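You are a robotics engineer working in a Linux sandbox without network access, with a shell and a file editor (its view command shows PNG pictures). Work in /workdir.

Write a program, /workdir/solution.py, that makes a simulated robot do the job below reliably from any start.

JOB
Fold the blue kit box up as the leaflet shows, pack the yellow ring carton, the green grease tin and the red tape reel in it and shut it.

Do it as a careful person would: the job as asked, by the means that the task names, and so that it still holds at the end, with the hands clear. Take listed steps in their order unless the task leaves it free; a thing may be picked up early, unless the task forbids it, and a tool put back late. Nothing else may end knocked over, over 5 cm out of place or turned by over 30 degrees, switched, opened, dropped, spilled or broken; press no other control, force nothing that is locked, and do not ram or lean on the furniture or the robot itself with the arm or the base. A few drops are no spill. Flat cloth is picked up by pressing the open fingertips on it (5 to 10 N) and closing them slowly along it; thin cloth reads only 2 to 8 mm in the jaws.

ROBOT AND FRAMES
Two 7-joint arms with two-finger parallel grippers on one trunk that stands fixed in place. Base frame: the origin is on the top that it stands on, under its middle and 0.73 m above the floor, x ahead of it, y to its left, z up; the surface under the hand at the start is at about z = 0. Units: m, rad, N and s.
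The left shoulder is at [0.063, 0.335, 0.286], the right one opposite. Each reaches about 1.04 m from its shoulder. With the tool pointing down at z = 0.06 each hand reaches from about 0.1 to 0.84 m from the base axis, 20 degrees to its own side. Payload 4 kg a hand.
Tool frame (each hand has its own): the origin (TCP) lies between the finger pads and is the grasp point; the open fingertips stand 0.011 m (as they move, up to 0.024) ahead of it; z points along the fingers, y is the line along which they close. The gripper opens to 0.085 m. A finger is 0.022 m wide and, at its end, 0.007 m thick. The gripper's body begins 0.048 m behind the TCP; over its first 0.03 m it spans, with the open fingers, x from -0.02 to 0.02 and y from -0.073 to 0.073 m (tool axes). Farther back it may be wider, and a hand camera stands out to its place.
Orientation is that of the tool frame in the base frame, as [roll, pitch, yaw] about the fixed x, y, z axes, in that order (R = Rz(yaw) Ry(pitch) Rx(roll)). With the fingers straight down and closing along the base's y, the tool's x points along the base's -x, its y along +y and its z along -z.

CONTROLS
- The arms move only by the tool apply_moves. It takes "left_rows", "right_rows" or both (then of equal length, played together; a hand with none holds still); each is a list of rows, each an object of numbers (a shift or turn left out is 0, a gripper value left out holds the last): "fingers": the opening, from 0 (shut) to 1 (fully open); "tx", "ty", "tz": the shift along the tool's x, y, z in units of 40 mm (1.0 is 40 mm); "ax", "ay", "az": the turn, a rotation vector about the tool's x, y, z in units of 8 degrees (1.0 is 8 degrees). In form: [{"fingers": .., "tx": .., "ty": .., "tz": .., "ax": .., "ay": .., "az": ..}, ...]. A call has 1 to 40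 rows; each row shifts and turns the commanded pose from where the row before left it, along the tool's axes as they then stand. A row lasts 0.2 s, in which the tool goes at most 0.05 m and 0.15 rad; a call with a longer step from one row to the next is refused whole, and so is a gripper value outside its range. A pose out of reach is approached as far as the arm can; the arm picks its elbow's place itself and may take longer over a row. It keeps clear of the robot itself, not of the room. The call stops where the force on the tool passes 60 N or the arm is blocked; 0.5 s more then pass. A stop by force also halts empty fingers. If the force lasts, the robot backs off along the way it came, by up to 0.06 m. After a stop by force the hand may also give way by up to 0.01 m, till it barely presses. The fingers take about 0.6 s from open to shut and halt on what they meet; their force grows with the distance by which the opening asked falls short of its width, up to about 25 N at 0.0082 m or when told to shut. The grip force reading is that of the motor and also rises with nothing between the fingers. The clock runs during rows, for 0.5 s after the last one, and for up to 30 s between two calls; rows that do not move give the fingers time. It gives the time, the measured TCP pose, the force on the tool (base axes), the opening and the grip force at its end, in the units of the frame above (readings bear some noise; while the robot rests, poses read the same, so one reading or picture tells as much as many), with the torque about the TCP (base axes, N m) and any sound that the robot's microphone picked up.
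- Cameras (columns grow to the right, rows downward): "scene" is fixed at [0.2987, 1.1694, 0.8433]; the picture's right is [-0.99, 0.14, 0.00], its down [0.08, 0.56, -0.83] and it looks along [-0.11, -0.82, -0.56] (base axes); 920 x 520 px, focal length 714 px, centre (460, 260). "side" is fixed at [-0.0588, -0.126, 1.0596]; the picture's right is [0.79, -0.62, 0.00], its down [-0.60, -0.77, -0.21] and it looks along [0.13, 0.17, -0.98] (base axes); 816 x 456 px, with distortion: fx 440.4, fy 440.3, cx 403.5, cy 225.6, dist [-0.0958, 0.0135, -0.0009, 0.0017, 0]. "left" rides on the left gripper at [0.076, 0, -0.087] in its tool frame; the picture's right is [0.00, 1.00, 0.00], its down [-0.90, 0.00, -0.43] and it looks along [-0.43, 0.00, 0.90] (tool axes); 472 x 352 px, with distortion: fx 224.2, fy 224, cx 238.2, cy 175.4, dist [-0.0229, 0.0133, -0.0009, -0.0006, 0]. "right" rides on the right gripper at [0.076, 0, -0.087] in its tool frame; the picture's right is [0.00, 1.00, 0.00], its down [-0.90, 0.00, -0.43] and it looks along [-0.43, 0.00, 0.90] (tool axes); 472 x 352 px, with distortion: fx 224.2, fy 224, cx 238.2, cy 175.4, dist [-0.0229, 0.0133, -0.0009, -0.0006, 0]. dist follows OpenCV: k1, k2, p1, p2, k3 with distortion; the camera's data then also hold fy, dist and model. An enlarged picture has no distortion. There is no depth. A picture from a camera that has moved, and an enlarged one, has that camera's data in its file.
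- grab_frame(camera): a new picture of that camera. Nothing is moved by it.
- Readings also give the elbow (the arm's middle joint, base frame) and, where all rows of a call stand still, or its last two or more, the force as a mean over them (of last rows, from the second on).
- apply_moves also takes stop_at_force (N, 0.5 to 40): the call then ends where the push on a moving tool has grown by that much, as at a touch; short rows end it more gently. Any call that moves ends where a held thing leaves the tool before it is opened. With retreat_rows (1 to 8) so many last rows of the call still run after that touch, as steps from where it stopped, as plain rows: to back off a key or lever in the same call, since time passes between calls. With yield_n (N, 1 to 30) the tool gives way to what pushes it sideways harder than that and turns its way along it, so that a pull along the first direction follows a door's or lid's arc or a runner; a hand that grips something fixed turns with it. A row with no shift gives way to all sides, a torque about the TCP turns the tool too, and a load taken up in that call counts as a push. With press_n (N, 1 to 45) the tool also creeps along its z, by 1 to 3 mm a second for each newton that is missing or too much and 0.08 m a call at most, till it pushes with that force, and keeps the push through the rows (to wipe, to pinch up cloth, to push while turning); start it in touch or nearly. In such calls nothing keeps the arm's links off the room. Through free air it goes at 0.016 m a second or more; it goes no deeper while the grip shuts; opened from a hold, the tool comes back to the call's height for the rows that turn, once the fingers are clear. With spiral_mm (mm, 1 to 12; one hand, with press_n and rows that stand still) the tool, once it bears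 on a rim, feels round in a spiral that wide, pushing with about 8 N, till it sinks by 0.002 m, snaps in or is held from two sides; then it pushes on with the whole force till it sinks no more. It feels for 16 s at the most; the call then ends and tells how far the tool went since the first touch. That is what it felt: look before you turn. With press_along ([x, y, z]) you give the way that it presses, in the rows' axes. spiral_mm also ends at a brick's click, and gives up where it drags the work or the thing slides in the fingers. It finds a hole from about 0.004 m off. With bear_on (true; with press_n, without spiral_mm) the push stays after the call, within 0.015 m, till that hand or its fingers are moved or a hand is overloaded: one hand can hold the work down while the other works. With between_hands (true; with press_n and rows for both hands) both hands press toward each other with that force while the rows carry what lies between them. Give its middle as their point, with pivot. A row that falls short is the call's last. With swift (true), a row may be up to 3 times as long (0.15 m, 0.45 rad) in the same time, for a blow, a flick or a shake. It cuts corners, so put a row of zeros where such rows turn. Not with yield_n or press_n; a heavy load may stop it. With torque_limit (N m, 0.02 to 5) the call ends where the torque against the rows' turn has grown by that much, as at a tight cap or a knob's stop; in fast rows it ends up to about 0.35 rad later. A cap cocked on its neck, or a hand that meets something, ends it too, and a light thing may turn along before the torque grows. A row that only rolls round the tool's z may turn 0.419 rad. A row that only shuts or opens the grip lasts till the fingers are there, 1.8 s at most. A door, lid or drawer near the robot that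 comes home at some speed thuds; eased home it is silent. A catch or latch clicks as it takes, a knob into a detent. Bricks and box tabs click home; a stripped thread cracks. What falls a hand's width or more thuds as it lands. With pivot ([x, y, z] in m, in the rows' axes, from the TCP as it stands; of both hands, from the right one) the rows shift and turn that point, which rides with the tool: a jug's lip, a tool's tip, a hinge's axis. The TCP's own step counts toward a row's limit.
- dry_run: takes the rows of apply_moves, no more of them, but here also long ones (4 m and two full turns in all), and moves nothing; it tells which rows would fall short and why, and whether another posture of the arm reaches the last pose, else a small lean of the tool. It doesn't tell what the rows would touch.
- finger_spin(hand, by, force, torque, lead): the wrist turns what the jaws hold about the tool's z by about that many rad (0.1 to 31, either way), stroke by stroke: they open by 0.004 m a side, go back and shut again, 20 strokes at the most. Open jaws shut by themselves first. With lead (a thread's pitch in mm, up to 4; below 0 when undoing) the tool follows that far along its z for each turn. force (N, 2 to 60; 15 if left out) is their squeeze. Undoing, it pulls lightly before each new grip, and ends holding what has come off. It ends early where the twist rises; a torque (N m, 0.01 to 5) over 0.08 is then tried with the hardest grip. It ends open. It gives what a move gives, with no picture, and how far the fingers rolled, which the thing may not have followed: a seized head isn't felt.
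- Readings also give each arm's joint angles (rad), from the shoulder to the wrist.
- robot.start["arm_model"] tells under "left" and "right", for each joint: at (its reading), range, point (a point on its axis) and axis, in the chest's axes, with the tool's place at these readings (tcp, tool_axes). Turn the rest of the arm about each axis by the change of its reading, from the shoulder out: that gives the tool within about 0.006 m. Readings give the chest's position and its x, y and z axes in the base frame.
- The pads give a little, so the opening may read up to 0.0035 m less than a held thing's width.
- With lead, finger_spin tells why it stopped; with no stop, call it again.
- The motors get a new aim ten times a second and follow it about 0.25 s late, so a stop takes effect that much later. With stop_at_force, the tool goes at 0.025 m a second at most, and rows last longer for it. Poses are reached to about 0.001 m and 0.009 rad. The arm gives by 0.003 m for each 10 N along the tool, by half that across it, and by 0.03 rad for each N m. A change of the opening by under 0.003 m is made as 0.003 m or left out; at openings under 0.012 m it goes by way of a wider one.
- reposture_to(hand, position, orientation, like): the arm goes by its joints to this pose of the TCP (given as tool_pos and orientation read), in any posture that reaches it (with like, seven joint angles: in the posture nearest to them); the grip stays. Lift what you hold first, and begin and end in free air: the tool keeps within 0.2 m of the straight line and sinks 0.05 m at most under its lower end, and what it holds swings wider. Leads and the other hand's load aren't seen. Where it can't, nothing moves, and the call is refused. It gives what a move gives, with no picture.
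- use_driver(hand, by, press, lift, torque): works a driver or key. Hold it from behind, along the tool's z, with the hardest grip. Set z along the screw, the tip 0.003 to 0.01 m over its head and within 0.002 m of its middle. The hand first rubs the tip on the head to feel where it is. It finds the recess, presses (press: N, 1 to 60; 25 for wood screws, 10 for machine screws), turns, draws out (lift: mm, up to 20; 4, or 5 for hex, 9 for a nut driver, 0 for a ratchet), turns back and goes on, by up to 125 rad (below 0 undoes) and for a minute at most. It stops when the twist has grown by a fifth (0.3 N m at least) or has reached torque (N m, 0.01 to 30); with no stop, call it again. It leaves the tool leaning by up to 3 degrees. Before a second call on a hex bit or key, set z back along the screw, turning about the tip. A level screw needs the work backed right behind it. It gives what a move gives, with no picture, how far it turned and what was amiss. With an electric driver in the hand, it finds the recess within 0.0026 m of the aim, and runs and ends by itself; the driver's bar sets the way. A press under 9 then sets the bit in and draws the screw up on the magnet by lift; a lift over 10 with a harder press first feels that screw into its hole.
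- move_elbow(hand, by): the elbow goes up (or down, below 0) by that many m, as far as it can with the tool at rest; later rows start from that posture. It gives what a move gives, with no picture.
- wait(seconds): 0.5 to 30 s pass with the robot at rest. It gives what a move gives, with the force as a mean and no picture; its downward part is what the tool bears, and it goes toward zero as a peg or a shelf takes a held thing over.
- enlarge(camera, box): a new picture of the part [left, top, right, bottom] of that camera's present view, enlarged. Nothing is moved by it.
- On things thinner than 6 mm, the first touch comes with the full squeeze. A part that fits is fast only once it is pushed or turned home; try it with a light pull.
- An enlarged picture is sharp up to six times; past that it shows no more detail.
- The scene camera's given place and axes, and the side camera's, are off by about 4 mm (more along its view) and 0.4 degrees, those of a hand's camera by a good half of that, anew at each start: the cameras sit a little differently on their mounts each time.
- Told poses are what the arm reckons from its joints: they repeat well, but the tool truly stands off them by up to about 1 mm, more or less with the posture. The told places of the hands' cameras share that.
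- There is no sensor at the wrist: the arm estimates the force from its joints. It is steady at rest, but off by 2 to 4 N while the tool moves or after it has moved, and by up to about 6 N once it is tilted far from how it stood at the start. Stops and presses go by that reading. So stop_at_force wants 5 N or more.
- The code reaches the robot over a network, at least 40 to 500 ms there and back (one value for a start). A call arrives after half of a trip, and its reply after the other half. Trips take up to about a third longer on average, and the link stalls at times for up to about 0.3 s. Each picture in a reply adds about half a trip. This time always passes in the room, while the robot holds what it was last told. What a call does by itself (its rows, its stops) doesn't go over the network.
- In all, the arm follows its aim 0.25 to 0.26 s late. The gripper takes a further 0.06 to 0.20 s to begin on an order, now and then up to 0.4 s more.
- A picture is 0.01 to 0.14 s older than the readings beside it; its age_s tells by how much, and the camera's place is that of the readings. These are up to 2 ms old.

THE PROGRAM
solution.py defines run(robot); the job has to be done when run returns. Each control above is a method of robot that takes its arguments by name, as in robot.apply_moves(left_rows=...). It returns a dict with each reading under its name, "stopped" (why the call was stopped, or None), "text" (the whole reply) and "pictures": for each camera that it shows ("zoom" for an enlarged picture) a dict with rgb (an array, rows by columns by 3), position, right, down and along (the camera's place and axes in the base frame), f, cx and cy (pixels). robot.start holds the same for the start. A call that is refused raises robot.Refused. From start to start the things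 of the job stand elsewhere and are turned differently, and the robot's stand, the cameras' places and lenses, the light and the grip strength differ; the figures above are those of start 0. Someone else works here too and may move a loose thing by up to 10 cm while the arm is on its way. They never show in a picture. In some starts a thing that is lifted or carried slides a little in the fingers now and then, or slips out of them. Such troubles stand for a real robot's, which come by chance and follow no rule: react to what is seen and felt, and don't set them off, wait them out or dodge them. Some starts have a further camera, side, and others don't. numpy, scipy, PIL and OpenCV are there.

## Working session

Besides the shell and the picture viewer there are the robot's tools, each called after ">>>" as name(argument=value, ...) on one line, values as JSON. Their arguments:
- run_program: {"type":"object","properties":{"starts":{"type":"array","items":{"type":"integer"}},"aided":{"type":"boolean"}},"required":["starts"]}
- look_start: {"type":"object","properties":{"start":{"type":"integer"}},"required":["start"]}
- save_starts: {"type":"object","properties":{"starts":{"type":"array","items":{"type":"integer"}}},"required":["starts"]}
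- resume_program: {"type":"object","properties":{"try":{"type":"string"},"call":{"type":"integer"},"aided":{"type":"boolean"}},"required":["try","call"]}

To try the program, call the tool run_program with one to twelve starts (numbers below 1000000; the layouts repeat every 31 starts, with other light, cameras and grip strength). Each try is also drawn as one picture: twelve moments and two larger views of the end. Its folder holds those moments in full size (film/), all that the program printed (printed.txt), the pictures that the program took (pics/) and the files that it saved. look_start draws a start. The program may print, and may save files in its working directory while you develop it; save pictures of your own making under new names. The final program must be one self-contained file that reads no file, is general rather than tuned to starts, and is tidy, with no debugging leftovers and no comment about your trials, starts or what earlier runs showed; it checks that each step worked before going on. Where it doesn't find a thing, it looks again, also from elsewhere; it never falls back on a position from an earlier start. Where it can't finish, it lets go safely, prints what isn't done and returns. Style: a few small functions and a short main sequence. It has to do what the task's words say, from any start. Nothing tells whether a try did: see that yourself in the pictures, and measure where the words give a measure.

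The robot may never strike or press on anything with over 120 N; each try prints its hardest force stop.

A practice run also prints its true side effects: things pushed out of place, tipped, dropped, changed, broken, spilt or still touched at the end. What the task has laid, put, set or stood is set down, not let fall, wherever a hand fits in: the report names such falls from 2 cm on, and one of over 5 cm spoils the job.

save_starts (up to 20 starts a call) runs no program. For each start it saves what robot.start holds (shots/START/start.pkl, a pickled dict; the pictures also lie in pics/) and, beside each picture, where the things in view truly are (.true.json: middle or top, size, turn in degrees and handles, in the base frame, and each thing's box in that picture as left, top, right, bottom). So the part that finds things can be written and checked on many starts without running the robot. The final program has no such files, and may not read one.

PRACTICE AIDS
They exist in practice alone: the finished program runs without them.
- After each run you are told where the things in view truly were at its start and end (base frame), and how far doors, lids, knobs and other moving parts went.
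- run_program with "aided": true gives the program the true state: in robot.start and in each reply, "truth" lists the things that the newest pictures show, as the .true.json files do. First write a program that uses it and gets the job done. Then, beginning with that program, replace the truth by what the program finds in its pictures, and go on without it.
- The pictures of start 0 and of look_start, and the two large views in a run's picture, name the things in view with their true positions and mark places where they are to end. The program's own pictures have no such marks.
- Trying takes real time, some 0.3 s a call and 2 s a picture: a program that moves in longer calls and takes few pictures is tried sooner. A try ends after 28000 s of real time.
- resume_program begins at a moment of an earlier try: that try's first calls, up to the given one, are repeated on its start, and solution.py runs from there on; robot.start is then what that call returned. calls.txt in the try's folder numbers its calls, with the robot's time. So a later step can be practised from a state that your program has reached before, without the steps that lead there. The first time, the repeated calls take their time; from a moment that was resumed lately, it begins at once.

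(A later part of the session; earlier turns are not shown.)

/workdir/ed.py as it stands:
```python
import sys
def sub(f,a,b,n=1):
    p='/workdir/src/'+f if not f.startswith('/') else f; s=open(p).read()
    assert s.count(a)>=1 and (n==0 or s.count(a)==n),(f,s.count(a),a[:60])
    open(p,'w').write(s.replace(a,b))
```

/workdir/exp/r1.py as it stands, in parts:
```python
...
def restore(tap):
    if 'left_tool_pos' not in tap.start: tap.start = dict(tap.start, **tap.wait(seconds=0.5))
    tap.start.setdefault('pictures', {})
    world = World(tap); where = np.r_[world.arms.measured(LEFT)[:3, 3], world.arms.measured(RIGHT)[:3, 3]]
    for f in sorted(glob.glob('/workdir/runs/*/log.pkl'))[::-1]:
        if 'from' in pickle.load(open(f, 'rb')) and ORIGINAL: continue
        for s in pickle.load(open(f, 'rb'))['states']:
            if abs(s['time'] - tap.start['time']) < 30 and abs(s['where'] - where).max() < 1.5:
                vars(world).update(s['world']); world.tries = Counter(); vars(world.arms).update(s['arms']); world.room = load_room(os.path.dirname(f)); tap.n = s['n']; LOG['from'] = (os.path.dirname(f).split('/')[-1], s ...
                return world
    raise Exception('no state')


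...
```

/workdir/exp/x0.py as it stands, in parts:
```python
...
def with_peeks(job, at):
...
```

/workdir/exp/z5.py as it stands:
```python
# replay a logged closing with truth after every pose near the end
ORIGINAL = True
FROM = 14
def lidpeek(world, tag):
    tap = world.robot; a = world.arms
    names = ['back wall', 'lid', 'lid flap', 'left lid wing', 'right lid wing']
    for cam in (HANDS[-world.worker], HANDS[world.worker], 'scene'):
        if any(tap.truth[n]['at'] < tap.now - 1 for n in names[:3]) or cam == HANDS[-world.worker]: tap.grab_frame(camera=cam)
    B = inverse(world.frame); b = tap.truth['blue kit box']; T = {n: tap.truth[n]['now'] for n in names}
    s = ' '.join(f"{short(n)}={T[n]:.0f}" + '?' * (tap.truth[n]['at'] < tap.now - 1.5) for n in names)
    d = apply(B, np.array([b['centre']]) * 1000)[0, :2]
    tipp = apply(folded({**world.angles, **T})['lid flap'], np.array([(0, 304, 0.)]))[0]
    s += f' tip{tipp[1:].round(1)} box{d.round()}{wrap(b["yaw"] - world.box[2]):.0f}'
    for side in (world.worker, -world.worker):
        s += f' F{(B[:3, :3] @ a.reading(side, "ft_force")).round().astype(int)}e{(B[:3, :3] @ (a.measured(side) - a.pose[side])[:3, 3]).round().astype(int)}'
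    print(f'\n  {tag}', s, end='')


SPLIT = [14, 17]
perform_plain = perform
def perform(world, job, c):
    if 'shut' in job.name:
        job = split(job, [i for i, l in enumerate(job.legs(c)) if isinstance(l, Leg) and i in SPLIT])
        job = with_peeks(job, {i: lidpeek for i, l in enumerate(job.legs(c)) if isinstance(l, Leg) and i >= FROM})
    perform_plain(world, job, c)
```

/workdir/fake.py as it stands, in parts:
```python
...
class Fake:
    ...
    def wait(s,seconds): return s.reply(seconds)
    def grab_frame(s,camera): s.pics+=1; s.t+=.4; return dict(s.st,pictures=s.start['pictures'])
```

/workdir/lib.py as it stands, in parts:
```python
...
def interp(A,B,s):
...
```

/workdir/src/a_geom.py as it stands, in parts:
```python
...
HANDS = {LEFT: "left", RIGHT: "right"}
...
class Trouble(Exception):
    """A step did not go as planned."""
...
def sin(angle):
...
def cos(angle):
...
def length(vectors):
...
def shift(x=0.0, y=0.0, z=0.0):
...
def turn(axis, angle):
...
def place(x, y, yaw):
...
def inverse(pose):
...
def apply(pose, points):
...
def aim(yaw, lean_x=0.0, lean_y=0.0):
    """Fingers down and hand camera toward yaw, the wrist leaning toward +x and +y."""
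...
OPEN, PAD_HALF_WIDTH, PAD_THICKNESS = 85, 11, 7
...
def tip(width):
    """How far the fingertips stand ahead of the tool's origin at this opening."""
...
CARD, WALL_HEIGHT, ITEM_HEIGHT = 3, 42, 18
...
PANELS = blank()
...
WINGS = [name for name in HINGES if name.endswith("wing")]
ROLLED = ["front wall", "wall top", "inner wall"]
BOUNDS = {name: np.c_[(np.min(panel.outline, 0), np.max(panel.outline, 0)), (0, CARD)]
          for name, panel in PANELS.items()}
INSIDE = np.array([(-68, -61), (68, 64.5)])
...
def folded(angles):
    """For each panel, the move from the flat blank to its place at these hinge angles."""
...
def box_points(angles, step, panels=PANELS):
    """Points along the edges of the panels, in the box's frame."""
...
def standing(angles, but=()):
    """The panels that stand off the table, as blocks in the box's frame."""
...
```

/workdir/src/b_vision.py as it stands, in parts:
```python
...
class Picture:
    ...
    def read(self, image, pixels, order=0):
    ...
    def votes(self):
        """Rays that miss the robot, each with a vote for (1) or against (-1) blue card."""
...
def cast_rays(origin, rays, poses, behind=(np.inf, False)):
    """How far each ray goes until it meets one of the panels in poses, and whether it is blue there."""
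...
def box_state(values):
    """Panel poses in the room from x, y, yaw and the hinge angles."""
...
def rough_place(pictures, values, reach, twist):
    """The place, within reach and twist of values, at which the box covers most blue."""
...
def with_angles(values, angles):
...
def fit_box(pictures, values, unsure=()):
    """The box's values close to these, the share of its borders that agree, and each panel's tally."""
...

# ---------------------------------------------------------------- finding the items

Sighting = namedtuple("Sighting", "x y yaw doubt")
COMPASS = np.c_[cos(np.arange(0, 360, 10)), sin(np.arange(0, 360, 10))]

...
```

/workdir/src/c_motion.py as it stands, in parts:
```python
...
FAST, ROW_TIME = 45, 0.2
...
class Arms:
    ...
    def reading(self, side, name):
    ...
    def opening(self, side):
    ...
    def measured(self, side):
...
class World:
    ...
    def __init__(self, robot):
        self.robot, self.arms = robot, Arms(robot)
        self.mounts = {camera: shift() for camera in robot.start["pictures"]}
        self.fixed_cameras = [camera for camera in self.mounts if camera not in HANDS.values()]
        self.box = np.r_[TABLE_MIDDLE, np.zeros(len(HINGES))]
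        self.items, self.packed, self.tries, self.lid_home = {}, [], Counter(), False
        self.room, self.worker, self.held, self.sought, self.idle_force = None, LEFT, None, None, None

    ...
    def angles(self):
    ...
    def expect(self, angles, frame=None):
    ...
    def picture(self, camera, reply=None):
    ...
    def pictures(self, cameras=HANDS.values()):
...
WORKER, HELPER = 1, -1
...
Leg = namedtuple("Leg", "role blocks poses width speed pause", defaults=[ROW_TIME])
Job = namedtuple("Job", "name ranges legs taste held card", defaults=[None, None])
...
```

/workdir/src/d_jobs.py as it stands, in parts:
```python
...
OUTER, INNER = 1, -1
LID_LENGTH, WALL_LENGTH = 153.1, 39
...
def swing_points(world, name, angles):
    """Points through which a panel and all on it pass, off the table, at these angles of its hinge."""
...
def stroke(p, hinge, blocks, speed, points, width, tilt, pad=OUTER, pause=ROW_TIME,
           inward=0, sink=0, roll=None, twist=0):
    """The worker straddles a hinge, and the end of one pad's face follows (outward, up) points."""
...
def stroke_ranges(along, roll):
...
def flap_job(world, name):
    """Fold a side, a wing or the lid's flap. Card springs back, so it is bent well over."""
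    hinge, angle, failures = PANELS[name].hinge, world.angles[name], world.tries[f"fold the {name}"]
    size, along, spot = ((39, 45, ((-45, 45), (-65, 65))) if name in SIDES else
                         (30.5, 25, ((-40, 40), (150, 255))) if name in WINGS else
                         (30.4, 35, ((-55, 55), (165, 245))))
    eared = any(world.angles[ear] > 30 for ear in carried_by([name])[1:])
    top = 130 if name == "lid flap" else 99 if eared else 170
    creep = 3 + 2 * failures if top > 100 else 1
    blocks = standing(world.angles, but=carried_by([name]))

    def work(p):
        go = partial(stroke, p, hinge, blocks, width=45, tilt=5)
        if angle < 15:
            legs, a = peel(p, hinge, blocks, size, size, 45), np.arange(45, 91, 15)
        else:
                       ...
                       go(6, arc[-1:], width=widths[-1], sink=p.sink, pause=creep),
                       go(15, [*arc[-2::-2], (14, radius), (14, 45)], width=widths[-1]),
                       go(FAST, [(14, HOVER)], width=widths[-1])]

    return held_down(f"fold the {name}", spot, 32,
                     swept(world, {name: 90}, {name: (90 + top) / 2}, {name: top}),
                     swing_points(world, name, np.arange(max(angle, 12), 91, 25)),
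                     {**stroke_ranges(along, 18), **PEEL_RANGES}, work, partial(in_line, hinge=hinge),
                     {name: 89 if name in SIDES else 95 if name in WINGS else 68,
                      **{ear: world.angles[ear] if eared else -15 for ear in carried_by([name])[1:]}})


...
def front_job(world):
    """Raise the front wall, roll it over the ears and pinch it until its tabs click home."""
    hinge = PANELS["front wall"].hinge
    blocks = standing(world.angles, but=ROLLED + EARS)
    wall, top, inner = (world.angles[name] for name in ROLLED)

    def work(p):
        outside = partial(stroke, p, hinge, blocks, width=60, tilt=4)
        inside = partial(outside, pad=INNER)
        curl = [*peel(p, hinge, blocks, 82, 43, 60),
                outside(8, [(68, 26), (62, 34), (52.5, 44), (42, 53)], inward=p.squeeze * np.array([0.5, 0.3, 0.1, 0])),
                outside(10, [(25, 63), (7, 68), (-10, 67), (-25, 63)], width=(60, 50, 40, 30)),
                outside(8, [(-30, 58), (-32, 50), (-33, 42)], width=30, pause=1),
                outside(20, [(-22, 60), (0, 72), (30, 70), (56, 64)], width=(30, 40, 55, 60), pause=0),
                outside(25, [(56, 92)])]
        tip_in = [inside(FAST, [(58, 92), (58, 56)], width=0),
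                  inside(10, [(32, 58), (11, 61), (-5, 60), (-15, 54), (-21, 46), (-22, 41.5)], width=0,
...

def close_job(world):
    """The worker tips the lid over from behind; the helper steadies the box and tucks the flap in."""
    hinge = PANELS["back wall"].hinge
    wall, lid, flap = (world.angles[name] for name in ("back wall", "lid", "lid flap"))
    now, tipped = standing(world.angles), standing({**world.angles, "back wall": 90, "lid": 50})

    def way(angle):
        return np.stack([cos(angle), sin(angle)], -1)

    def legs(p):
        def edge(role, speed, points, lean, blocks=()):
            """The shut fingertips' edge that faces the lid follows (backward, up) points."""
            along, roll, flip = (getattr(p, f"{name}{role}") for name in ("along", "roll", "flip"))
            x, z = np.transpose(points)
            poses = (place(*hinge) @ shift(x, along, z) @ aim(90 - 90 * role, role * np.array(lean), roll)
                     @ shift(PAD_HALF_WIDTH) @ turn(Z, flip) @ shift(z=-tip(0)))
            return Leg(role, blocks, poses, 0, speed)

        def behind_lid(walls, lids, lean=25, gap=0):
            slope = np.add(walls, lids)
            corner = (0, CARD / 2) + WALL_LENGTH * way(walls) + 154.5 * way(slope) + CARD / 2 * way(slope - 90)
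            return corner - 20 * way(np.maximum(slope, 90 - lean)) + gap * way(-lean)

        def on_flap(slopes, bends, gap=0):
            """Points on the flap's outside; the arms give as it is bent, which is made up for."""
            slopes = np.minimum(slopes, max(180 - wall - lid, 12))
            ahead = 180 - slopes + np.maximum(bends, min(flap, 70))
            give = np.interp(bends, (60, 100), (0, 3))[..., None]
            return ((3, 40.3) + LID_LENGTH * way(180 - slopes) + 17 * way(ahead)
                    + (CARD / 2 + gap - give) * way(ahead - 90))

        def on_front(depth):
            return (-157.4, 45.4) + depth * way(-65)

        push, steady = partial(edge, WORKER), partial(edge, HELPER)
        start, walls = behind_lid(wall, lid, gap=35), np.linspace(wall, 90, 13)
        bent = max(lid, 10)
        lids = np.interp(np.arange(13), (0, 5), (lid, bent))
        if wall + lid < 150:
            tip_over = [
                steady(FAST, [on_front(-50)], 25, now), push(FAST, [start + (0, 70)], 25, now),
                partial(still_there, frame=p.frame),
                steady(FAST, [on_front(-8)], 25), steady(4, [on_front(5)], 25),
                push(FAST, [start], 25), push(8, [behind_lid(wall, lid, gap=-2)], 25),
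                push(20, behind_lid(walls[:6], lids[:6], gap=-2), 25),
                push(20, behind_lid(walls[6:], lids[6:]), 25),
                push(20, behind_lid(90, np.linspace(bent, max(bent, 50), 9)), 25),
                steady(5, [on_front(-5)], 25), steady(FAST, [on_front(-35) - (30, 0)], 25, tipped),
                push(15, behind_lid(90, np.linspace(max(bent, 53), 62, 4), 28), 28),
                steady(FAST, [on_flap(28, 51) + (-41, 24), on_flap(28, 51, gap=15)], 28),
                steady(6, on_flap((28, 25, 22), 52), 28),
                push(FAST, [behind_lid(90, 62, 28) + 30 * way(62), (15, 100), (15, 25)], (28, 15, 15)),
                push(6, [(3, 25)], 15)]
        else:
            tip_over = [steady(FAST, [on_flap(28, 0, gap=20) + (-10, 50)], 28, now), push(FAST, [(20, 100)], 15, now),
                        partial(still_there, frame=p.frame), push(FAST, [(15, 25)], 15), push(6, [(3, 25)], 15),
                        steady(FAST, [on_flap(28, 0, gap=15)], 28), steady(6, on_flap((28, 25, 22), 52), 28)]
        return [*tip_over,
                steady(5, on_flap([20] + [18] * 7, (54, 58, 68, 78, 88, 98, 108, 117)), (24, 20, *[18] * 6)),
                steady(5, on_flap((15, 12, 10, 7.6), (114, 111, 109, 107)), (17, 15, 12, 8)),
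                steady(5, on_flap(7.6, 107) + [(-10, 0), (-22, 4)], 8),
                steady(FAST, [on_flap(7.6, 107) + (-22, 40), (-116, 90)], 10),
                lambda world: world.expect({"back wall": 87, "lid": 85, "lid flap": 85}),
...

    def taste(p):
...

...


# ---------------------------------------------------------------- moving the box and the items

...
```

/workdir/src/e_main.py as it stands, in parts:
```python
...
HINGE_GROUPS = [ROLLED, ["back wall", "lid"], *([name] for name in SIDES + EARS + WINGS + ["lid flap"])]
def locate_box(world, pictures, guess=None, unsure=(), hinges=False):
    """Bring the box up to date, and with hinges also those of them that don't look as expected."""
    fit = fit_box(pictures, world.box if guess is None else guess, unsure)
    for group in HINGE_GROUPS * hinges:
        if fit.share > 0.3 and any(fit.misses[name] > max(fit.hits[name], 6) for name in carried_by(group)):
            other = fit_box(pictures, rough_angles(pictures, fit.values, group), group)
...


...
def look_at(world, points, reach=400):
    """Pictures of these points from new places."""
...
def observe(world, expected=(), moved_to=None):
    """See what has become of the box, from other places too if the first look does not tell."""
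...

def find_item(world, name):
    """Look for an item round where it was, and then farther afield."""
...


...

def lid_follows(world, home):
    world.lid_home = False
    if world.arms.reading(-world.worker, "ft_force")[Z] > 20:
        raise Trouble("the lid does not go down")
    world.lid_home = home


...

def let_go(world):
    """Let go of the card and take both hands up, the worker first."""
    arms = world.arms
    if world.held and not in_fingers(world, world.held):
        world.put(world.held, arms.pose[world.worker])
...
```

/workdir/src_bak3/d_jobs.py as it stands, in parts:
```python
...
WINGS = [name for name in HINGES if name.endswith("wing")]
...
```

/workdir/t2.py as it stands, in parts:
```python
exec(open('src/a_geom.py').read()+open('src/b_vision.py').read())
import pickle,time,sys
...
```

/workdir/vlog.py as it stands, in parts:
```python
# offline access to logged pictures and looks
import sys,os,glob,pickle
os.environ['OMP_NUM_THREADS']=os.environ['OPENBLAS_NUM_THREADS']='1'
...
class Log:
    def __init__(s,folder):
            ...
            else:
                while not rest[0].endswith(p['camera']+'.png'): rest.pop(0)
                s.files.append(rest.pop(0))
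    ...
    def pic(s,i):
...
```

```bash
cd /workdir; python - <<'E'
import sys; sys.path.insert(0,'/workdir')
from ed import sub
sub('d_jobs.py','top = 130 if name == "lid flap"','top = 103 if name == "lid flap"')
sub('d_jobs.py','95 if name in WINGS else 68,','95 if name in WINGS else 54,')
s=open('src/d_jobs.py').read()
a=s.index('def close_job(world):'); b=s.index('# ---------------------------------------------------------------- moving the box and the items')
new='''def close_job(world):
    """The helper tips the lid over from behind and then backs the box, and the worker shuts it.

    The worker's hand forms a hook: one finger keeps the lid down while the other tucks the flap in."""
    hinge = PANELS["back wall"].hinge
    wall, lid = world.angles["back wall"], world.angles["lid"]
    now, tipped = standing(world.angles), standing({**world.angles, "back wall": 90, "lid": 50})

    def way(angle):
        return np.stack([cos(angle), sin(angle)], -1)

    def legs(p):
        def push(speed, points, lean=25, blocks=()):
            """The shut fingertips' edge that faces the lid follows (backward, up) points."""
            x, z = np.transpose(points)
            poses = (place(*hinge) @ shift(x, p.push_along, z) @ aim(0, np.array(lean), p.push_roll)
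                     @ shift(PAD_HALF_WIDTH) @ turn(Z, p.push_flip) @ shift(z=-tip(0)))
            return Leg(HELPER, blocks, poses, 0, speed)

        def behind_lid(walls, lids, gap=0):
            slope = np.add(walls, lids)
            corner = (0, CARD / 2) + WALL_LENGTH * way(walls) + 154.5 * way(slope) + CARD / 2 * way(slope - 90)
            down = np.interp(slope, (75, 125), (20, 55))[..., None]
            return corner - down * way(np.maximum(slope, 65)) + gap * way(-25)

        def steady(speed, depths, blocks=()):
            """The shut fingers bear on the front wall's outer edge."""
            return stroke(p, hinge, blocks, speed, (-164, 42.3) + np.outer(depths, way(-65)), 0, -25)

        def hook(speed, slopes, inward, gap=0, blocks=()):
            """With the lid at these slopes, the front fingertip stands this far in from its edge."""
            slopes, inward, gap = (values[:, None] for values in np.broadcast_arrays(slopes, inward, gap, [0])[:3])
            points = (3, 40.3) + (inward - LID_LENGTH) * way(-slopes[:, 0]) + (gap - 18) * way(90 - slopes[:, 0])
            return stroke(p, hinge, blocks, speed, points, 44, slopes[:, 0] - 26.3, INNER)

        start, walls, bent = behind_lid(wall, lid, gap=35), np.linspace(wall, 90, 13), max(lid, 10)
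        lids = np.interp(np.arange(13), (0, 5), (lid, bent))
        if wall + lid < 140:
            tip_over = [
                steady(FAST, [-50], now), push(FAST, [start + (0, 70)], blocks=now),
                partial(still_there, frame=p.frame), steady(FAST, [-8]), steady(4, [4.5]),
                push(FAST, [start]), push(8, [behind_lid(wall, lid, gap=-2)]),
                push(20, behind_lid(walls[:6], lids[:6], gap=-2)), push(20, behind_lid(walls[6:], lids[6:])),
                push(20, behind_lid(90, np.linspace(bent, max(bent, 50), 9))),
                steady(5, [-5]), steady(FAST, [-55], tipped),
                push(15, behind_lid(90, np.linspace(max(bent, 53), 62, 4))),
                hook(FAST, 28, (-75, -32), (15, 25)), hook(6, (28, 24), -29, (6, 0)),
                push(FAST, [behind_lid(90, 62) + 20 * way(50), (15, 100), (15, 25)], (25, 15, 15)),
                push(6, [(3, 25)], 15)]
        else:
            tip_over = [hook(FAST, 180 - wall - lid, -32, 50, now), push(FAST, [(20, 100)], 15, now),
                        partial(still_there, frame=p.frame), push(FAST, [(15, 25)], 15), push(6, [(3, 25)], 15),
                        hook(8, np.linspace(180 - wall - lid, min(180 - wall - lid, 24), 4), -29, (15, 0, 0, 0))]
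        return [*tip_over, hook(5, (20, 19, 18), (-26, -10, 9)), partial(lid_follows, home=False),
                hook(5, (15, 12, 8.8), (9, 9, 8)), partial(lid_follows, home=False), hook(5, 8.8, (-5, -25)),
                lambda world: world.expect({"back wall": 87, "lid": 85, "lid flap": 85}),
                *[leg for slope in (6.5, 4, 2, -0.3)
                  for leg in (hook(6, slope, -25), partial(lid_follows, home=slope < 0))],
                hook(6, 0, -27, 30), push(FAST, [(20, 25), (30, 110)], 15),
                hook(FAST, 10, -27, 80), partial(observe, expected={"lid": 90})]

    return Job("shut the lid",
               {**stroke_ranges(35, 12), "push_along": (-35, 35), "push_roll": (-20, 20), "push_flip": [0, 180]}, legs,
               lambda p: (p.along / 20) ** 2 + (p.roll / 6) ** 2 + (p.push_along / 20) ** 2 + (p.push_roll / 9) ** 2,
               card=swing_points(world, "back wall", (wall, 60, 90)))


'''
open('src/d_jobs.py','w').write(s[:a]+new+s[b:])
sub('e_main.py','world.arms.reading(-world.worker, "ft_force")[Z] > 20','world.arms.reading(world.worker, "ft_force")[Z] > 20')
open('exp/z5.py','w').write('''
ORIGINAL = True
def lidpeek(world, tag):
    tap = world.robot; a = world.arms
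    names = ['back wall', 'lid', 'lid flap']
    for cam in (HANDS[world.worker], HANDS[-world.worker], 'scene'):
        if any(tap.truth[n]['at'] < tap.now - 0.3 for n in names): tap.grab_frame(camera=cam)
    B = inverse(world.frame); b = tap.truth['blue kit box']; T = {n: tap.truth[n]['now'] for n in names}
    s = ' '.join(f"{T[n]:.0f}" + '?' * (tap.truth[n]['at'] < tap.now - 0.3) for n in names)
    d = apply(B, np.array([b['centre']]) * 1000)[0, :2]
    P = folded({**world.angles, **T})['lid flap']; tipp = apply(P, np.array([(0, 304, 0.)]))[0]; o = a.opening(world.worker)
    pads = apply(B @ a.measured(world.worker), np.array([(0, y * o / 2, tip(o)) for y in (-1, 1)])); pad = pads[pads[:, 1].argmin()] - (*d, 0)
    s += f' tip{tipp[1:].round().astype(int)} r{apply(inverse(P), pad[None])[0, 1] - 273.6:.0f} box{d.round().astype(int)}'
    for side in (world.worker, -world.worker): s += f' F{(B[:3, :3] @ a.reading(side, "ft_force")).round().astype(int)[1:]}'
    print(f'\\n {tag}', s, end='')

FROM = 12
perform_plain = perform
def perform(world, job, c):
    if 'shut' in job.name:
        if world.tries[job.name]: raise Stop
        job = with_peeks(job, {i: lidpeek for i, l in enumerate(job.legs(c)) if isinstance(l, Leg) and i >= FROM})
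    perform_plain(world, job, c)
    if 'shut' in job.name: world.robot.wait(seconds=30); lidpeek(world, 'later')
''')
E
./mk2 exp/r1.py exp/x0.py exp/x6.py exp/z5.py; python -c "import solution"
```

```text
(no output)
```

>>> resume_program(try="110_start117", call=339, aided=true)

```text
start 117: the program ran to its end; ended at 992 s after 30 calls; force stops 0; side effects: none; picture: runs/114_start117/film.png
truly, at the start (base frame, m): blue kit box middle [0.149, -0.158, 0.002], turned 164.0 degrees; yellow ring carton middle [-0.005, 0.222, 0.009], turned 54.0 degrees; blue kit box inside top [0.148, -0.16, 0.003], turned 164.0 degrees; red tape reel middle [0.292, -0.361, 0.009], turned -136.0 degrees; leaflet middle [0.471, -0.248, 0.133], turned -91.0 degrees; blue kit box left front ear middle [0.273, -0.087, 0.002], turned to 0.0 degrees (shut 90.0, open 0.0); blue kit box inner wall middle [0.188, -0.017, 0.002], turned to 0.0 degrees (shut 90.0, open 0.0); blue kit box wall top middle [0.182, -0.039, 0.002], turned to 0.0 degrees (shut 90.0, open 0.0); blue kit box left side middle [0.246, -0.185, 0.002], turned to 0.0 degrees (shut 90.0, open 0.0); blue kit box front wall middle [0.176, -0.061, 0.002], turned to -0.0 degrees (shut 90.0, open 0.0); blue kit box left lid wing middle [0.183, -0.375, 0.002], turned to 0.0 degrees (shut 90.0, open 0.0); blue kit box left back ear middle [0.219, -0.282, 0.002], turned to 0.0 degrees (shut 90.0, open 0.0); blue kit box right front ear middle [0.079, -0.032, 0.002], turned to 0.0 degrees (shut 90.0, open 0.0)
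truly, at the end (base frame, m): blue kit box middle [0.323, 0.226, 0.002], turned 172.0 degrees; yellow ring carton middle [0.316, 0.187, 0.012], turned 170.0 degrees; blue kit box inside top [0.323, 0.224, 0.003], turned 172.0 degrees; green grease tin middle [0.358, 0.242, 0.012], turned 113.0 degrees; red tape reel middle [0.295, 0.242, 0.012], turned -147.0 degrees; leaflet middle [0.471, -0.248, 0.133], turned -91.0 degrees; white wheel adapter middle [0.245, 0.45, 0.03], turned -20.0 degrees; leaflet middle [0.464, 0.73, 0.133], turned -90.0 degrees; blue kit box wall top middle [0.334, 0.304, 0.041], turned to 91.2 degrees (shut 90.0, open 0.0); blue kit box front wall middle [0.335, 0.307, 0.021], turned to 89.2 degrees (shut 90.0, open 0.0); blue kit box lid flap middle [0.333, 0.296, 0.026], turned to 86.1 degrees (shut 90.0, open 0.0); blue kit box inner wall middle [0.334, 0.3, 0.021], turned to 87.7 degrees (shut 90.0, open 0.0)
truly, parts that move: blue kit box left front ear turns from 90 (shut) to 0 (open) degrees: 0 at the start, 0 to 89.5 on the way, 89.5 at the end; blue kit box inner wall turns from 90 (shut) to 0 (open) degrees: 0 at the start, 0 to 87.7 on the way, 87.7 at the end; blue kit box wall top turns from 90 (shut) to 0 (open) degrees: 0 at the start, 0 to 92.1 on the way, 91.2 at the end; blue kit box left side turns from 90 (shut) to 0 (open) degrees: 0 at the start, 0 to 90 on the way, 90 at the end; blue kit box front wall turns from 90 (shut) to 0 (open) degrees: -0 at the start, -0 to 89.3 on the way, 89.2 at the end; blue kit box left lid wing turns from 90 (shut) to 0 (open) degrees: 0 at the start, 0 to 90.1 on the way, 90.1 at the end; blue kit box left back ear turns from 90 (shut) to 0 (open) degrees: 0 at the start, 0 to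 90.7 on the way, 89.3 at the end; blue kit box right front ear turns from 90 (shut) to 0 (open) degrees: 0 at the start, 0 to 0 on the way, 0 at the end
[340] shut L9/12
 12 91 61 35 tip[-84 111] r54 box[0 0] F[0 1] F[1 1]
 13 91 61 35 tip[-83 112] r20 box[0 0] F[1 0] F[1 1]
 14 91 64 35 tip[-87 103] r31 box[ 1 -1] F[1 1] F[0 0]
 15 91 64 35 tip[-87 103] r31 box[ 1 -1] F[1 1] F[-1  0]
 16 91 64 35 tip[-87 103] r31 box[ 1 -1] F[0 1] F[0 0]
 17 84 77 106 tip[-63  58] r19 box[2 5] F[-6  2] F[7 0]
 19 86 85 104 tip[-66  35] r19 box[2 5] F[-5  3] F[5 0]
 21 86 86 89 tip[-74  32] r16 box[2 1] F[1 0] F[0 0]
 23 86 87 89 tip[-73  29] r20 box[2 1] F[-1  1] F[0 0]
 25 86 89 88 tip[-73  22] r20 box[2 1] F[0 2] F[0 0]
 27 86 91 88 tip[-73  17] r20 box[2 1] F[1 2] F[0 0]
 29 87 93 86 tip[-73  11] r21 box[2 1] F[0 4] F[0 0]
 31 87 93 86 tip[-73  11] r-10 box[2 1] F[1 2] F[0 0]
 32 87 93 86 tip[-73  11] r-9 box[2 1] F[1 2] F[0 0]
 33 87 93 86 tip[-73  11] r-91 box[2 1] F[0 0] F[0 0]>93  
 later 87 93 86 tip[-73  11] r-91 box[0 1] F[0 0] F[0 0] The box is folded, packed and shut.
end 992s cpu 2
```

```bash
cd /workdir; python - <<'E'
import sys; sys.path.insert(0,'/workdir')
from ed import sub
s=open('src/d_jobs.py').read()
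a=s.index('def close_job(world):'); b=s.index('# ---------------------------------------------------------------- moving the box and the items')
new='''def close_job(world):
    """The helper tips the lid over from behind and then backs the box, and the worker shuts it.

    The worker's hand forms a hook: one finger keeps the lid down while the other tucks the flap in."""
    hinge, now = PANELS["back wall"].hinge, standing(world.angles)
    wall, lid = world.angles["back wall"], world.angles["lid"]

    def way(angle):
        return np.stack([cos(angle), sin(angle)], -1)

    def behind_lid(walls, lids, gap=0):
        slope = np.add(walls, lids)
        corner = (0, CARD / 2) + WALL_LENGTH * way(walls) + 154.5 * way(slope) + CARD / 2 * way(slope - 90)
        down = np.interp(slope, (75, 125), (20, 55))[..., None]
        return corner - down * way(np.maximum(slope, 65)) + gap * way(-25)

    def legs(p):
        def push(speed, points, lean=25, blocks=()):
            """The shut fingertips' edge that faces the lid follows (backward, up) points."""
            x, z = np.transpose(points)
            poses = (place(*hinge) @ shift(x, p.push_along, z) @ aim(0, np.array(lean), p.push_roll)
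                     @ shift(PAD_HALF_WIDTH) @ turn(Z, p.push_flip) @ shift(z=-tip(0)))
            return Leg(HELPER, blocks, poses, 0, speed)

        def steady(speed, depth, blocks=()):
            """The back fingertip bears on top of the front wall."""
            return stroke(p, hinge, blocks, speed, [(-163, WALL_HEIGHT) + depth * way(-65)], 44, -25)

        def hook(speed, *places, blocks=()):
            """A place is the lid's slope, how far in from its edge the hook is, and how far above it."""
            points = [(3, 40.3) + (inward - LID_LENGTH) * way(-slope) + (gap - 18) * way(90 - slope)
                      for slope, inward, gap in places]
            return stroke(p, hinge, blocks, speed, points, 44, np.array(places)[:, 0] - 26.3, INNER)

        start, walls, bent = behind_lid(wall, lid, gap=35), np.linspace(wall, 90, 13), max(lid, 10)
        lids = np.interp(np.arange(13), (0, 5), (lid, bent))
        back_up = [push(FAST, [(15, 100), (15, 25)], 15), push(6, [(3, 25)], 15)]
        if wall + lid < 138:
            tip_over = [
                steady(FAST, -50, now), push(FAST, [start + (0, 70)], blocks=now),
                partial(still_there, frame=p.frame), steady(FAST, -8), steady(4, 4),
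                push(FAST, [start]), push(8, [behind_lid(wall, lid, gap=-2)]),
                push(20, behind_lid(walls[:6], lids[:6], gap=-2)), push(20, behind_lid(walls[6:], lids[6:])),
                push(20, behind_lid(90, np.linspace(bent, max(bent, 46), 9))), steady(5, -5), steady(FAST, -65),
                push(15, behind_lid(90, np.linspace(max(bent, 49), 62, 4))),
                hook(FAST, (28, -82, 15), (28, -32, 25)), hook(6, (28, -29, 6), (24, -29, 0)),
                push(FAST, [behind_lid(90, 62) + 20 * way(50)]), *back_up]
        else:
            tip_over = [hook(FAST, (36, -29, 50), blocks=now), push(FAST, [(20, 100)], 15, now),
                        partial(still_there, frame=p.frame), *back_up, hook(10, (34, -29, 0), (24, -29, 0))]
        return [*tip_over, hook(5, (20, -26, 0), (19, -10, 0), (18, 9, 0)), lid_follows,
                hook(5, (13, 9, 0), (8.8, 8, 0)), lid_follows, hook(5, (8.8, -25, 0)),
                *[leg for slope in (6, 3.5, 1.5, -0.3) for leg in (hook(6, (slope, -25, 0)), lid_follows)],
                hook(6, (0, -27, 30)), push(FAST, [(20, 25), (30, 110)], 15), hook(FAST, (10, -27, 80)), see_lid]

    return Job("shut the lid",
               {**stroke_ranges(35, 12), "push_along": (-35, 35), "push_roll": (-20, 20), "push_flip": [0, 180]}, legs,
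               lambda p: (p.along / 20) ** 2 + (p.roll / 6) ** 2 + (p.push_along / 20) ** 2 + (p.push_roll / 9) ** 2,
               card=swing_points(world, "back wall", (wall, 60, 90)))


'''
open('src/d_jobs.py','w').write(s[:a]+new+s[b:])
sub('e_main.py','''def lid_follows(world, home):
    world.lid_home = False
    if world.arms.reading(world.worker, "ft_force")[Z] > 20:
        raise Trouble("the lid does not go down")
    world.lid_home = home
''','''def lid_follows(world):
    if world.arms.reading(world.worker, "ft_force")[Z] > 20:
        raise Trouble("the lid does not go down")


def see_lid(world):
    world.lid_home = True
    observe(world, {"lid": 93, "back wall": 87, "lid flap": 85})
''')
E
./mk2 exp/r1.py exp/x0.py exp/x6.py exp/z5.py; python -c "import solution"
```

```text
(no output)
```

>>> resume_program(try="110_start130", call=300, aided=true)

```text
start 130: the program ran to its end; ended at 738 s after 30 calls; force stops 0; side effects: none; picture: runs/115_start130/film.png
truly, at the start (base frame, m): blue kit box middle [0.198, 0.189, 0.002], turned 170.0 degrees; yellow ring carton middle [0.278, 0.418, 0.009], turned -8.0 degrees; blue kit box inside top [0.198, 0.187, 0.003], turned 170.0 degrees; green grease tin middle [0.269, -0.265, 0.009], turned 58.0 degrees; red tape reel middle [0.139, -0.178, 0.009], turned 111.0 degrees; leaflet middle [0.508, 0.114, 0.133], turned -95.0 degrees; blue kit box left back ear middle [0.28, 0.072, 0.002], turned to 0.0 degrees (shut 90.0, open 0.0); blue kit box left lid wing middle [0.253, -0.024, 0.002], turned to 0.0 degrees (shut 90.0, open 0.0); blue kit box left side middle [0.298, 0.171, 0.002], turned to 0.0 degrees (shut 90.0, open 0.0); blue kit box back wall middle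 [0.18, 0.089, 0.002], turned to -0.0 degrees (shut 90.0, open 0.0); blue kit box lid middle [0.163, -0.005, 0.002], turned to 0.0 degrees (shut 90.0, open 0.0); blue kit box left front ear middle [0.315, 0.272, 0.002], turned to 0.0 degrees (shut 90.0, open 0.0); blue kit box lid flap middle [0.147, -0.096, 0.002], turned to 0.0 degrees (shut 90.0, open 0.0); blue kit box inner wall middle [0.224, 0.333, 0.002], turned to 0.0 degrees (shut 90.0, open 0.0); blue kit box wall top middle [0.22, 0.311, 0.002], turned to 0.0 degrees (shut 90.0, open 0.0); blue kit box front wall middle [0.216, 0.288, 0.002], turned to -0.0 degrees (shut 90.0, open 0.0)
truly, at the end (base frame, m): blue kit box middle [0.289, 0.28, 0.002], turned 172.0 degrees; yellow ring carton middle [0.281, 0.242, 0.012], turned -8.0 degrees; blue kit box inside top [0.288, 0.278, 0.003], turned 172.0 degrees; green grease tin middle [0.317, 0.301, 0.012], turned -10.0 degrees; red tape reel middle [0.254, 0.318, 0.012], turned 6.0 degrees; blue kit box wall top middle [0.299, 0.358, 0.04], turned to 94.8 degrees (shut 90.0, open 0.0); blue kit box right front ear middle [0.243, 0.365, 0.021], turned to 89.5 degrees (shut 90.0, open 0.0); blue kit box front wall middle [0.3, 0.361, 0.021], turned to 89.3 degrees (shut 90.0, open 0.0); blue kit box lid flap middle [0.298, 0.35, 0.026], turned to 86.1 degrees (shut 90.0, open 0.0); blue kit box inner wall middle [0.299, 0.354, 0.021], turned to 84.1 degrees (shut 90.0, open 0.0)
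truly, parts that move: blue kit box left back ear turns from 90 (shut) to 0 (open) degrees: 0 at the start, -41.1 to 90.1 on the way, 89.3 at the end; blue kit box left lid wing turns from 90 (shut) to 0 (open) degrees: 0 at the start, 0 to 167.1 on the way, 96.4 at the end; blue kit box left side turns from 90 (shut) to 0 (open) degrees: 0 at the start, 0 to 149 on the way, 89.9 at the end; blue kit box back wall turns from 90 (shut) to 0 (open) degrees: -0 at the start, -0.3 to 90.6 on the way, 86.7 at the end; blue kit box lid turns from 90 (shut) to 0 (open) degrees: 0 at the start, -0.7 to 93 on the way, 93 at the end; blue kit box left front ear turns from 90 (shut) to 0 (open) degrees: 0 at the start, -41.1 to 90.1 on the way, 89.5 at the end; blue kit box lid flap turns from 90 (shut) to 0 (open) degrees: 0 at the start, 0 to 104.8 on the way, 86.1 at the end; blue kit box inner wall turns from 90 (shut) to 0 (open) degrees: 0 at the start, 0 to 99.9 on the way, 84.1 at the end
[300] shut L10/6
 12 91 61 47 tip[-83 104] r98 box[-1 -2] F[ 1 -2] F[-1 -1]
 13 91 61 47 tip[-83 104] r12 box[-1 -2] F[-1  2] F[-1 -1]
 14 91 64 47 tip[-86  96] r32 box[-1 -1] F[2 0] F[-1 -2]
 15 91 64 47 tip[-86  96] r32 box[-1 -1] F[2 0] F[ 0 -1]
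 16 91 64 47 tip[-86  96] r32 box[-1 -1] F[2 0] F[-1 -2]
 17 91 64 47 tip[-86  96] r31 box[-1 -2] F[2 0] F[-1  0]
 18 84 78 104 tip[-64  57] r18 box[0 3] F[-5  3] F[4 0]
 20 86 85 105 tip[-65  34] r18 box[0 3] F[-3  3] F[3 0]
 22 86 85 89 tip[-74  35] r18 box[-1 -1] F[2 0] F[-1 -1]
 23 86 87 89 tip[-73  28] r19 box[-1 -1] F[2 2] F[-1 -1]
 25 86 90 88 tip[-73  21] r19 box[-1 -1] F[1 2] F[-1 -1]
 27 87 91 87 tip[-73  15] r20 box[-1 -1] F[1 3] F[-1 -1]
 29 87 93 86 tip[-73  11] r21 box[-1 -1] F[1 3] F[-1 -1]
 31 87 93 86 tip[-73  11] r-10 box[-1 -1] F[-1 -3] F[-1 -1]
 32 87 93 86 tip[-73  11] r-10 box[-1 -1] F[-1 -3] F[-1 -1]
 33 87 93 86 tip[-73  11] r-91 box[-1 -1] F[ 1 -2] F[-1 -1]>93,87,86  
 later 87 93 86 tip[-73  11] r-91 box[-1  1] F[ 1 -2] F[-1 -1] The box is folded, packed and shut.
end 738s cpu 2
```

```bash
cd /workdir; cat > cl3.py <<'E'
exec(open('vlog.py').read())
import time
LID=["back wall","lid","lid flap"]
STANDS=[(87,93,86),(86,80,70),(82,67,45),(51,44,55),(25,3,54)]
def cover(P,v):
    poses=box_state(v); return sum(p.votes[1][cast_rays(p.eye,p.votes[0],poses)[1]].sum() for p in P)
for run in sys.argv[1:]:
    L=Log(run); ls=[l for l in L.looks if l['kind']=='box' and l['job']=='shut the lid']
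    good=[c for c in L.L['choices'] if 'shut' in c[2]][0][4]; seen=set()
    for l in ls[1:]:
        if tuple(l['pics']) in seen or len(seen)>3: continue
        seen.add(tuple(l['pics']))
        P=[L.pic(i) for i in l['pics']]; t=l['true']; base=np.r_[l['prior'][:3],good[3:]]; t0=time.time()
        out=[]
        for s in STANDS:
            v=rough_place(P,with_angles(base,dict(zip(LID,s))),30,8)
            f=fit_box(P,v,LID); out.append((cover(P,f.values),f))
        best=max(o[0] for o in out)
        print(run[4:].replace('start',''),'true',t[6:9].round().astype(int),'d',length(t[:2]-base[:2]).round(),' | '.join(f"{c-best:.0f} {f.share:.2f} {','.join(str(int(a)) for a in f.values[6:9])} e{length(f.values[:2]-t[:2]):.0f}" for c,f in out),f'{time.time()-t0:.0f}s')
E
python cl3.py 110_start117 110_start130 113_start117 110_start128 110_start120 114_start117 115_start130 103_start116
```

```text
117 true [81 67 18] d 1.0 -949 0.48 81,92,86 e1 | -142 0.66 81,70,70 e1 | 0 0.75 81,67,35 e1 | -8381 0.51 53,40,44 e1 | -3276 0.37 25,3,54 e1 1s
130 true [81 68 15] d 2.0 -254 0.64 87,93,86 e1 | -145 0.62 85,69,68 e1 | 0 0.81 86,62,43 e1 | -841 0.57 53,44,55 e1 | -8333 0.35 25,3,54 e1 1s
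130 true [86 63 16] d 1.0 -887 0.61 87,93,86 e2 | -811 0.41 88,79,69 e2 | 0 0.46 87,68,43 e2 | -2550 0.69 51,48,57 e2 | -851 0.50 25,3,54 e2 1s
130 true [52 54 16] d 1.0 -412 0.62 79,97,86 e1 | -384 0.68 83,95,70 e2 | -405 0.45 95,79,39 e16 | 0 0.58 51,46,54 e2 | -1148 0.59 26,2,54 e3 1s
130 true [48 54 16] d 2.0 -540 0.75 90,93,86 e2 | -560 0.77 77,100,70 e2 | -1262 0.50 77,78,46 e2 | 0 0.72 59,40,52 e2 | -1286 0.64 25,3,54 e2 1s
117 true [51 43 68] d 17.0 -773 0.13 85,93,86 e13 | -502 0.29 88,80,70 e4 | 0 0.25 82,61,48 e6 | -169 0.13 51,50,55 e25 | -201 0.20 23,3,54 e5 1s
117 true [50 43 67] d 2.0 0 0.08 86,92,86 e39 | -555 0.02 84,79,70 e40 | -51 0.11 82,67,45 e42 | -897 0.11 51,44,55 e42 | -1277 0.04 24,2,54 e42 1s
117 true [51 44 68] d 14.0 0 0.24 87,93,86 e29 | -446 0.04 78,75,70 e23 | -528 0.05 81,65,44 e16 | -4924 0.02 50,43,55 e29 | -2899 0.01 26,4,54 e14 1s
117 true [87 44 67] d 22.0 0 0.04 89,92,86 e24 | -209 0.06 87,78,69 e20 | -901 0.13 77,66,41 e17 | -2197 0.04 51,44,55 e58 | -1877 0.04 25,3,54 e37 1s
128 true [87 94 85] d 1.0 -2 0.92 93,93,86 e1 | 0 0.92 94,84,70 e1 | -640 0.60 89,55,43 e1 | -544 0.64 56,47,55 e1 | -8081 0.57 25,3,54 e1 1s
120 true [87 94 85] d 1.0 0 0.92 92,87,86 e0 | -1 0.93 94,85,70 e0 | -450 0.54 93,70,45 e0 | -1012 0.62 53,45,55 e1 | -7197 0.58 25,3,54 e1 1s
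117 true [87 93 86] d 2.0 -0 0.90 87,92,86 e2 | 0 0.91 87,91,70 e1 | -415 0.62 87,81,45 e2 | -4700 0.35 55,45,55 e3 | -10631 0.35 25,3,54 e1 1s
130 true [87 93 86] d 1.0 0 0.90 87,92,86 e2 | -7 0.91 87,91,70 e1 | -335 0.68 87,86,45 e1 | -4915 0.39 52,46,55 e3 | -10314 0.33 24,3,54 e1 1s
116 true [86 84 85] d 6.0 -2 0.78 85,83,86 e1 | 0 0.77 87,81,72 e1 | -402 0.60 88,80,44 e1 | -2233 0.31 51,43,54 e6 | -4520 0.32 25,3,54 e7 1s
```

```bash
cd /workdir; ls runs/115_start130/pics | wc -l; ls runs/115_start130/pics | tail -8; cat runs/115_start130/pics/$(ls runs/115_start130/pics | grep json | grep -v true | tail -1) | head -c 600; ls runs/113_start117/pics | grep -c png; python - <<'E'
import pickle
L=pickle.load(open('runs/113_start117/log.pkl','rb')); print(len(L['pics']), L['pics'][-1]['data'])
E
```

```text
10
352_left.json
352_left.png
353_right.json
353_right.png
372_left.json
372_left.png
373_right.json
373_right.png
{"position": [0.2961, 0.0509, 0.1923], "right": [-0.9664, 0.1604, 0.2012], "down": [0.2534, 0.7289, 0.6361], "along": [-0.0446, 0.6656, -0.745], "f": 224.2, "cx": 238.2, "cy": 175.4, "fy": 224.0, "dist": [-0.0229, 0.0133, -0.0009, -0.0006, 0], "model": "radial", "age_s": 0.081}243
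88 {'position': array([0.446 , 0.0525, 0.2912]), 'right': array([-0.6802, -0.7224, -0.1245]), 'down': array([-0.6619,  0.5325,  0.5276]), 'along': array([-0.3148,  0.4413, -0.8404]), 'f': 224.2, 'cx': 238.2, 'cy': 175.4, 'fy': 224.0, 'dist': array([-0.0229,  0.0133, -0.0009, -0.0006,  0.    ]), 'model': 'radial', 'age_s': 0.044}
```

```bash
cd /workdir; python - <<'E'
s=open('vlog.py').read()
s=s.replace("while not rest[0].endswith(p['camera']+'.png'): rest.pop(0)","while not rest[0].endswith(p['camera']+'.png') or (os.path.exists(rest[0][:-3]+'json') and abs(np.subtract(json.load(open(rest[0][:-3]+'json'))['position'],p['data']['position'])).max()>3e-4): rest.pop(0)")
s=s.replace("import sys,os,glob,pickle","import sys,os,glob,pickle,json")
open('vlog.py','w').write(s)
E
sed -i 's/len(seen)>3/len(seen)>9/' cl3.py; python cl3.py 113_start117
```

```text
117 true [51 43 68] d 17.0 -328 0.74 82,95,86 e2 | -325 0.77 89,88,70 e2 | -934 0.50 80,71,45 e2 | 0 0.85 52,41,55 e0 | -9827 0.43 25,3,54 e2 1s
117 true [50 43 67] d 2.0 -497 0.83 87,93,86 e1 | -492 0.73 80,98,70 e1 | -1246 0.46 80,77,46 e1 | 0 0.82 50,41,61 e1 | -1656 0.57 25,3,54 e1 1s
117 true [51 44 68] d 14.0 -7266 0.59 87,93,86 e2 | -7283 0.58 93,86,70 e2 | -6253 0.34 78,63,44 e15 | 0 0.89 50,43,55 e2 | -9015 0.43 25,3,54 e2 1s
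117 true [87 44 67] d 22.0 -3146 0.80 97,93,86 e0 | -2998 0.59 95,83,34 e14 | -3697 0.32 83,71,47 e21 | 0 0.94 48,45,68 e0 | -1706 0.68 37,9,54 e0 1s
117 true [51 44 67] d 27.0 -1663 0.61 101,92,86 e2 | -1935 0.39 93,73,65 e14 | -3590 0.23 82,64,44 e21 | 0 0.80 51,44,52 e2 | -6275 0.28 28,3,54 e11 1s
117 true [77 43 67] d 2.0 -502 0.78 73,105,86 e2 | -691 0.53 87,86,70 e2 | -958 0.56 82,67,45 e2 | 0 0.75 61,27,58 e2 | -2098 0.57 25,3,54 e2 1s
117 true [51 44 68] d 22.0 -5824 0.64 76,103,86 e2 | -5827 0.64 76,102,70 e2 | -5920 0.42 76,90,45 e1 | 0 0.87 51,42,55 e1 | -8445 0.41 25,3,54 e1 1s
117 true [54 45 67] d 22.0 -1635 0.81 81,100,86 e1 | -1630 0.82 83,95,70 e2 | -2479 0.36 76,77,45 e2 | 0 0.81 55,43,55 e1 | -4652 0.64 25,3,54 e1 1s
117 true [65 44 67] d 1.0 -501 0.76 87,93,86 e2 | -442 0.74 72,106,70 e2 | -579 0.63 97,81,45 e2 | 0 0.84 50,43,60 e2 | -1629 0.58 25,3,54 e1 1s
117 true [51 44 68] d 21.0 -6128 0.64 87,93,86 e1 | -5878 0.62 74,103,70 e1 | -6025 0.35 74,84,45 e1 | 0 0.90 52,41,55 e1 | -8459 0.42 25,3,54 e1 1s
```

```bash
cd /workdir; python - <<'E'
import sys; sys.path.insert(0,'/workdir')
from ed import sub
sub('a_geom.py','''ROLLED = ["front wall", "wall top", "inner wall"]
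''','''ROLLED = ["front wall", "wall top", "inner wall"]
LID = ["back wall", "lid", "lid flap"]
''')
sub('b_vision.py','''

# ---------------------------------------------------------------- finding the items
''','''

def fit_lid(pictures, values):
    """The best fit of the box with its lid shut, ajar, sprung back or lying back."""
    def blue_covered(fit):
        poses = box_state(fit.values)
        return sum(picture.votes[1][cast_rays(picture.eye, picture.votes[0], poses)[1]].sum() for picture in pictures)

    stands = (87, 93, 86), (86, 80, 70), (82, 67, 50), (82, 67, 20), (51, 44, 55), (25, 3, 54)
    guesses = [rough_place(pictures, with_angles(values, dict(zip(LID, stand))), 30, 8) for stand in stands]
    return max((fit_box(pictures, guess, LID) for guess in guesses), key=blue_covered)


# ---------------------------------------------------------------- finding the items
''')
sub('e_main.py','''    fit = fit_box(pictures, world.box if guess is None else guess, unsure)
    for group in HINGE_GROUPS * hinges:
''','''    guess, only_lid = world.box if guess is None else guess, hinges and world.tries["shut the lid"]
    fit = fit_lid(pictures, guess) if only_lid else fit_box(pictures, guess, unsure)
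    for group in HINGE_GROUPS * (hinges and not only_lid):
''')
sub('e_main.py','''def lid_follows(world):
    if world.arms.reading(world.worker, "ft_force")[Z] > 20:
        raise Trouble("the lid does not go down")


def see_lid(world):
    world.lid_home = True
    observe(world, {"lid": 93, "back wall": 87, "lid flap": 85})
''','''def lid_follows(world):
    world.lid_home = False
    if world.arms.reading(world.worker, "ft_force")[Z] > 20:
        raise Trouble("the lid does not go down")


def lid_stays(world):
    world.lid_home = True
    world.expect(dict(zip(LID, (87, 93, 86))))
    look_afresh(world)
''')
sub('d_jobs.py','hook(FAST, (10, -27, 80)), see_lid]','hook(FAST, (10, -27, 80)), lid_stays]')
sub('e_main.py','''def find_item(world, name):''','''def look_afresh(world):
    """A glance tells where the hands may go; then they look at the whole box from new places."""
    locate_box(world, world.pictures(), hinges=True)
    look_at(world, apply(world.frame, box_points(world.angles, 120)))
    observe(world)


def find_item(world, name):''')
sub('e_main.py','''    let_go(world)
    look_at(world, apply(world.frame, box_points(world.angles, 120)))
    observe(world)
''','''    let_go(world)
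    look_afresh(world)
''')
sub('e_main.py','''    wall, top, inner = (world.angles[name] for name in ROLLED)
    return wall > 75 and top + inner > 150 and (world.arms.clicks >= 2 or world.tries["fold the front wall"] > 2)
''','''    wall, top, inner = (world.angles[name] for name in ROLLED)
    heard = world.arms.clicks >= 2 or world.tries["fold the front wall"] > 2
    world.locked = world.locked or wall > 75 and top + inner > 150 and heard
    return world.locked
''')
sub('c_motion.py','''        self.items, self.packed, self.tries, self.lid_home = {}, [], Counter(), False
''','''        self.items, self.packed, self.tries, self.locked, self.lid_home = {}, [], Counter(), False, False
''')
E
python ch.py "left lid wing" 110_start118; cat runs/110_start118/calls.txt | sed -n 163,192p | awk '{printf "%s %s %s; ", $1,$2,$4}'; ./mk2 exp/r1.py exp/x0.py exp/x6.py exp/z2.py
```

```text
start118 162 the left lid wing [298, -192, -159] side=-1 hold_x=40 hold_y=193 hold_yaw=107 hold_lean=-30 hold_sway=4 camera=-1 along=9 roll=-2 rock=1 squeeze=6 sink=2
start118 189 the left lid wing [299, -193, -159] side=-1 hold_x=36 hold_y=184 hold_yaw=-55 hold_lean=30 hold_sway=-12 camera=1 along=19 roll=-1 rock=-1 squeeze=6 sink=2
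start118 217 the left lid wing [297, -196, -159] side=-1 hold_x=34 hold_y=180 hold_yaw=-67 hold_lean=30 hold_sway=-5 camera=-1 along=24 roll=-2 rock=-1 squeeze=6 sink=2
start118 245 the left lid wing [297, -198, -159] side=-1 hold_x=30 hold_y=184 hold_yaw=-68 hold_lean=30 hold_sway=-5 camera=-1 along=18 roll=-4 rock=-1 squeeze=6 sink=2
163 369.4 apply_moves; 164 371.8 apply_moves; 165 373.6 reposture_to; 166 375.0 apply_moves; 167 375.2 grab_frame; 168 375.4 grab_frame; 169 377.1 apply_moves; 170 378.4 apply_moves; 171 379.4 apply_moves; 172 380.4 apply_moves; 173 381.5 apply_moves; 174 382.9 apply_moves; 175 384.8 apply_moves; 176 385.8 apply_moves; 177 386.9 apply_moves; 178 387.9 apply_moves; 179 389.0 apply_moves; 180 390.0 apply_moves; 181 393.5 apply_moves; 182 395.8 apply_moves; 183 399.4 apply_moves; 184 401.6 reposture_to; 185 404.2 apply_moves; 186 404.4 grab_frame; 187 404.7 grab_frame; 188 404.9 grab_frame; 189 405.2 grab_frame; 190 409.6 apply_moves; 191 411.7 apply_moves; 192 413.5 reposture_to; 
```

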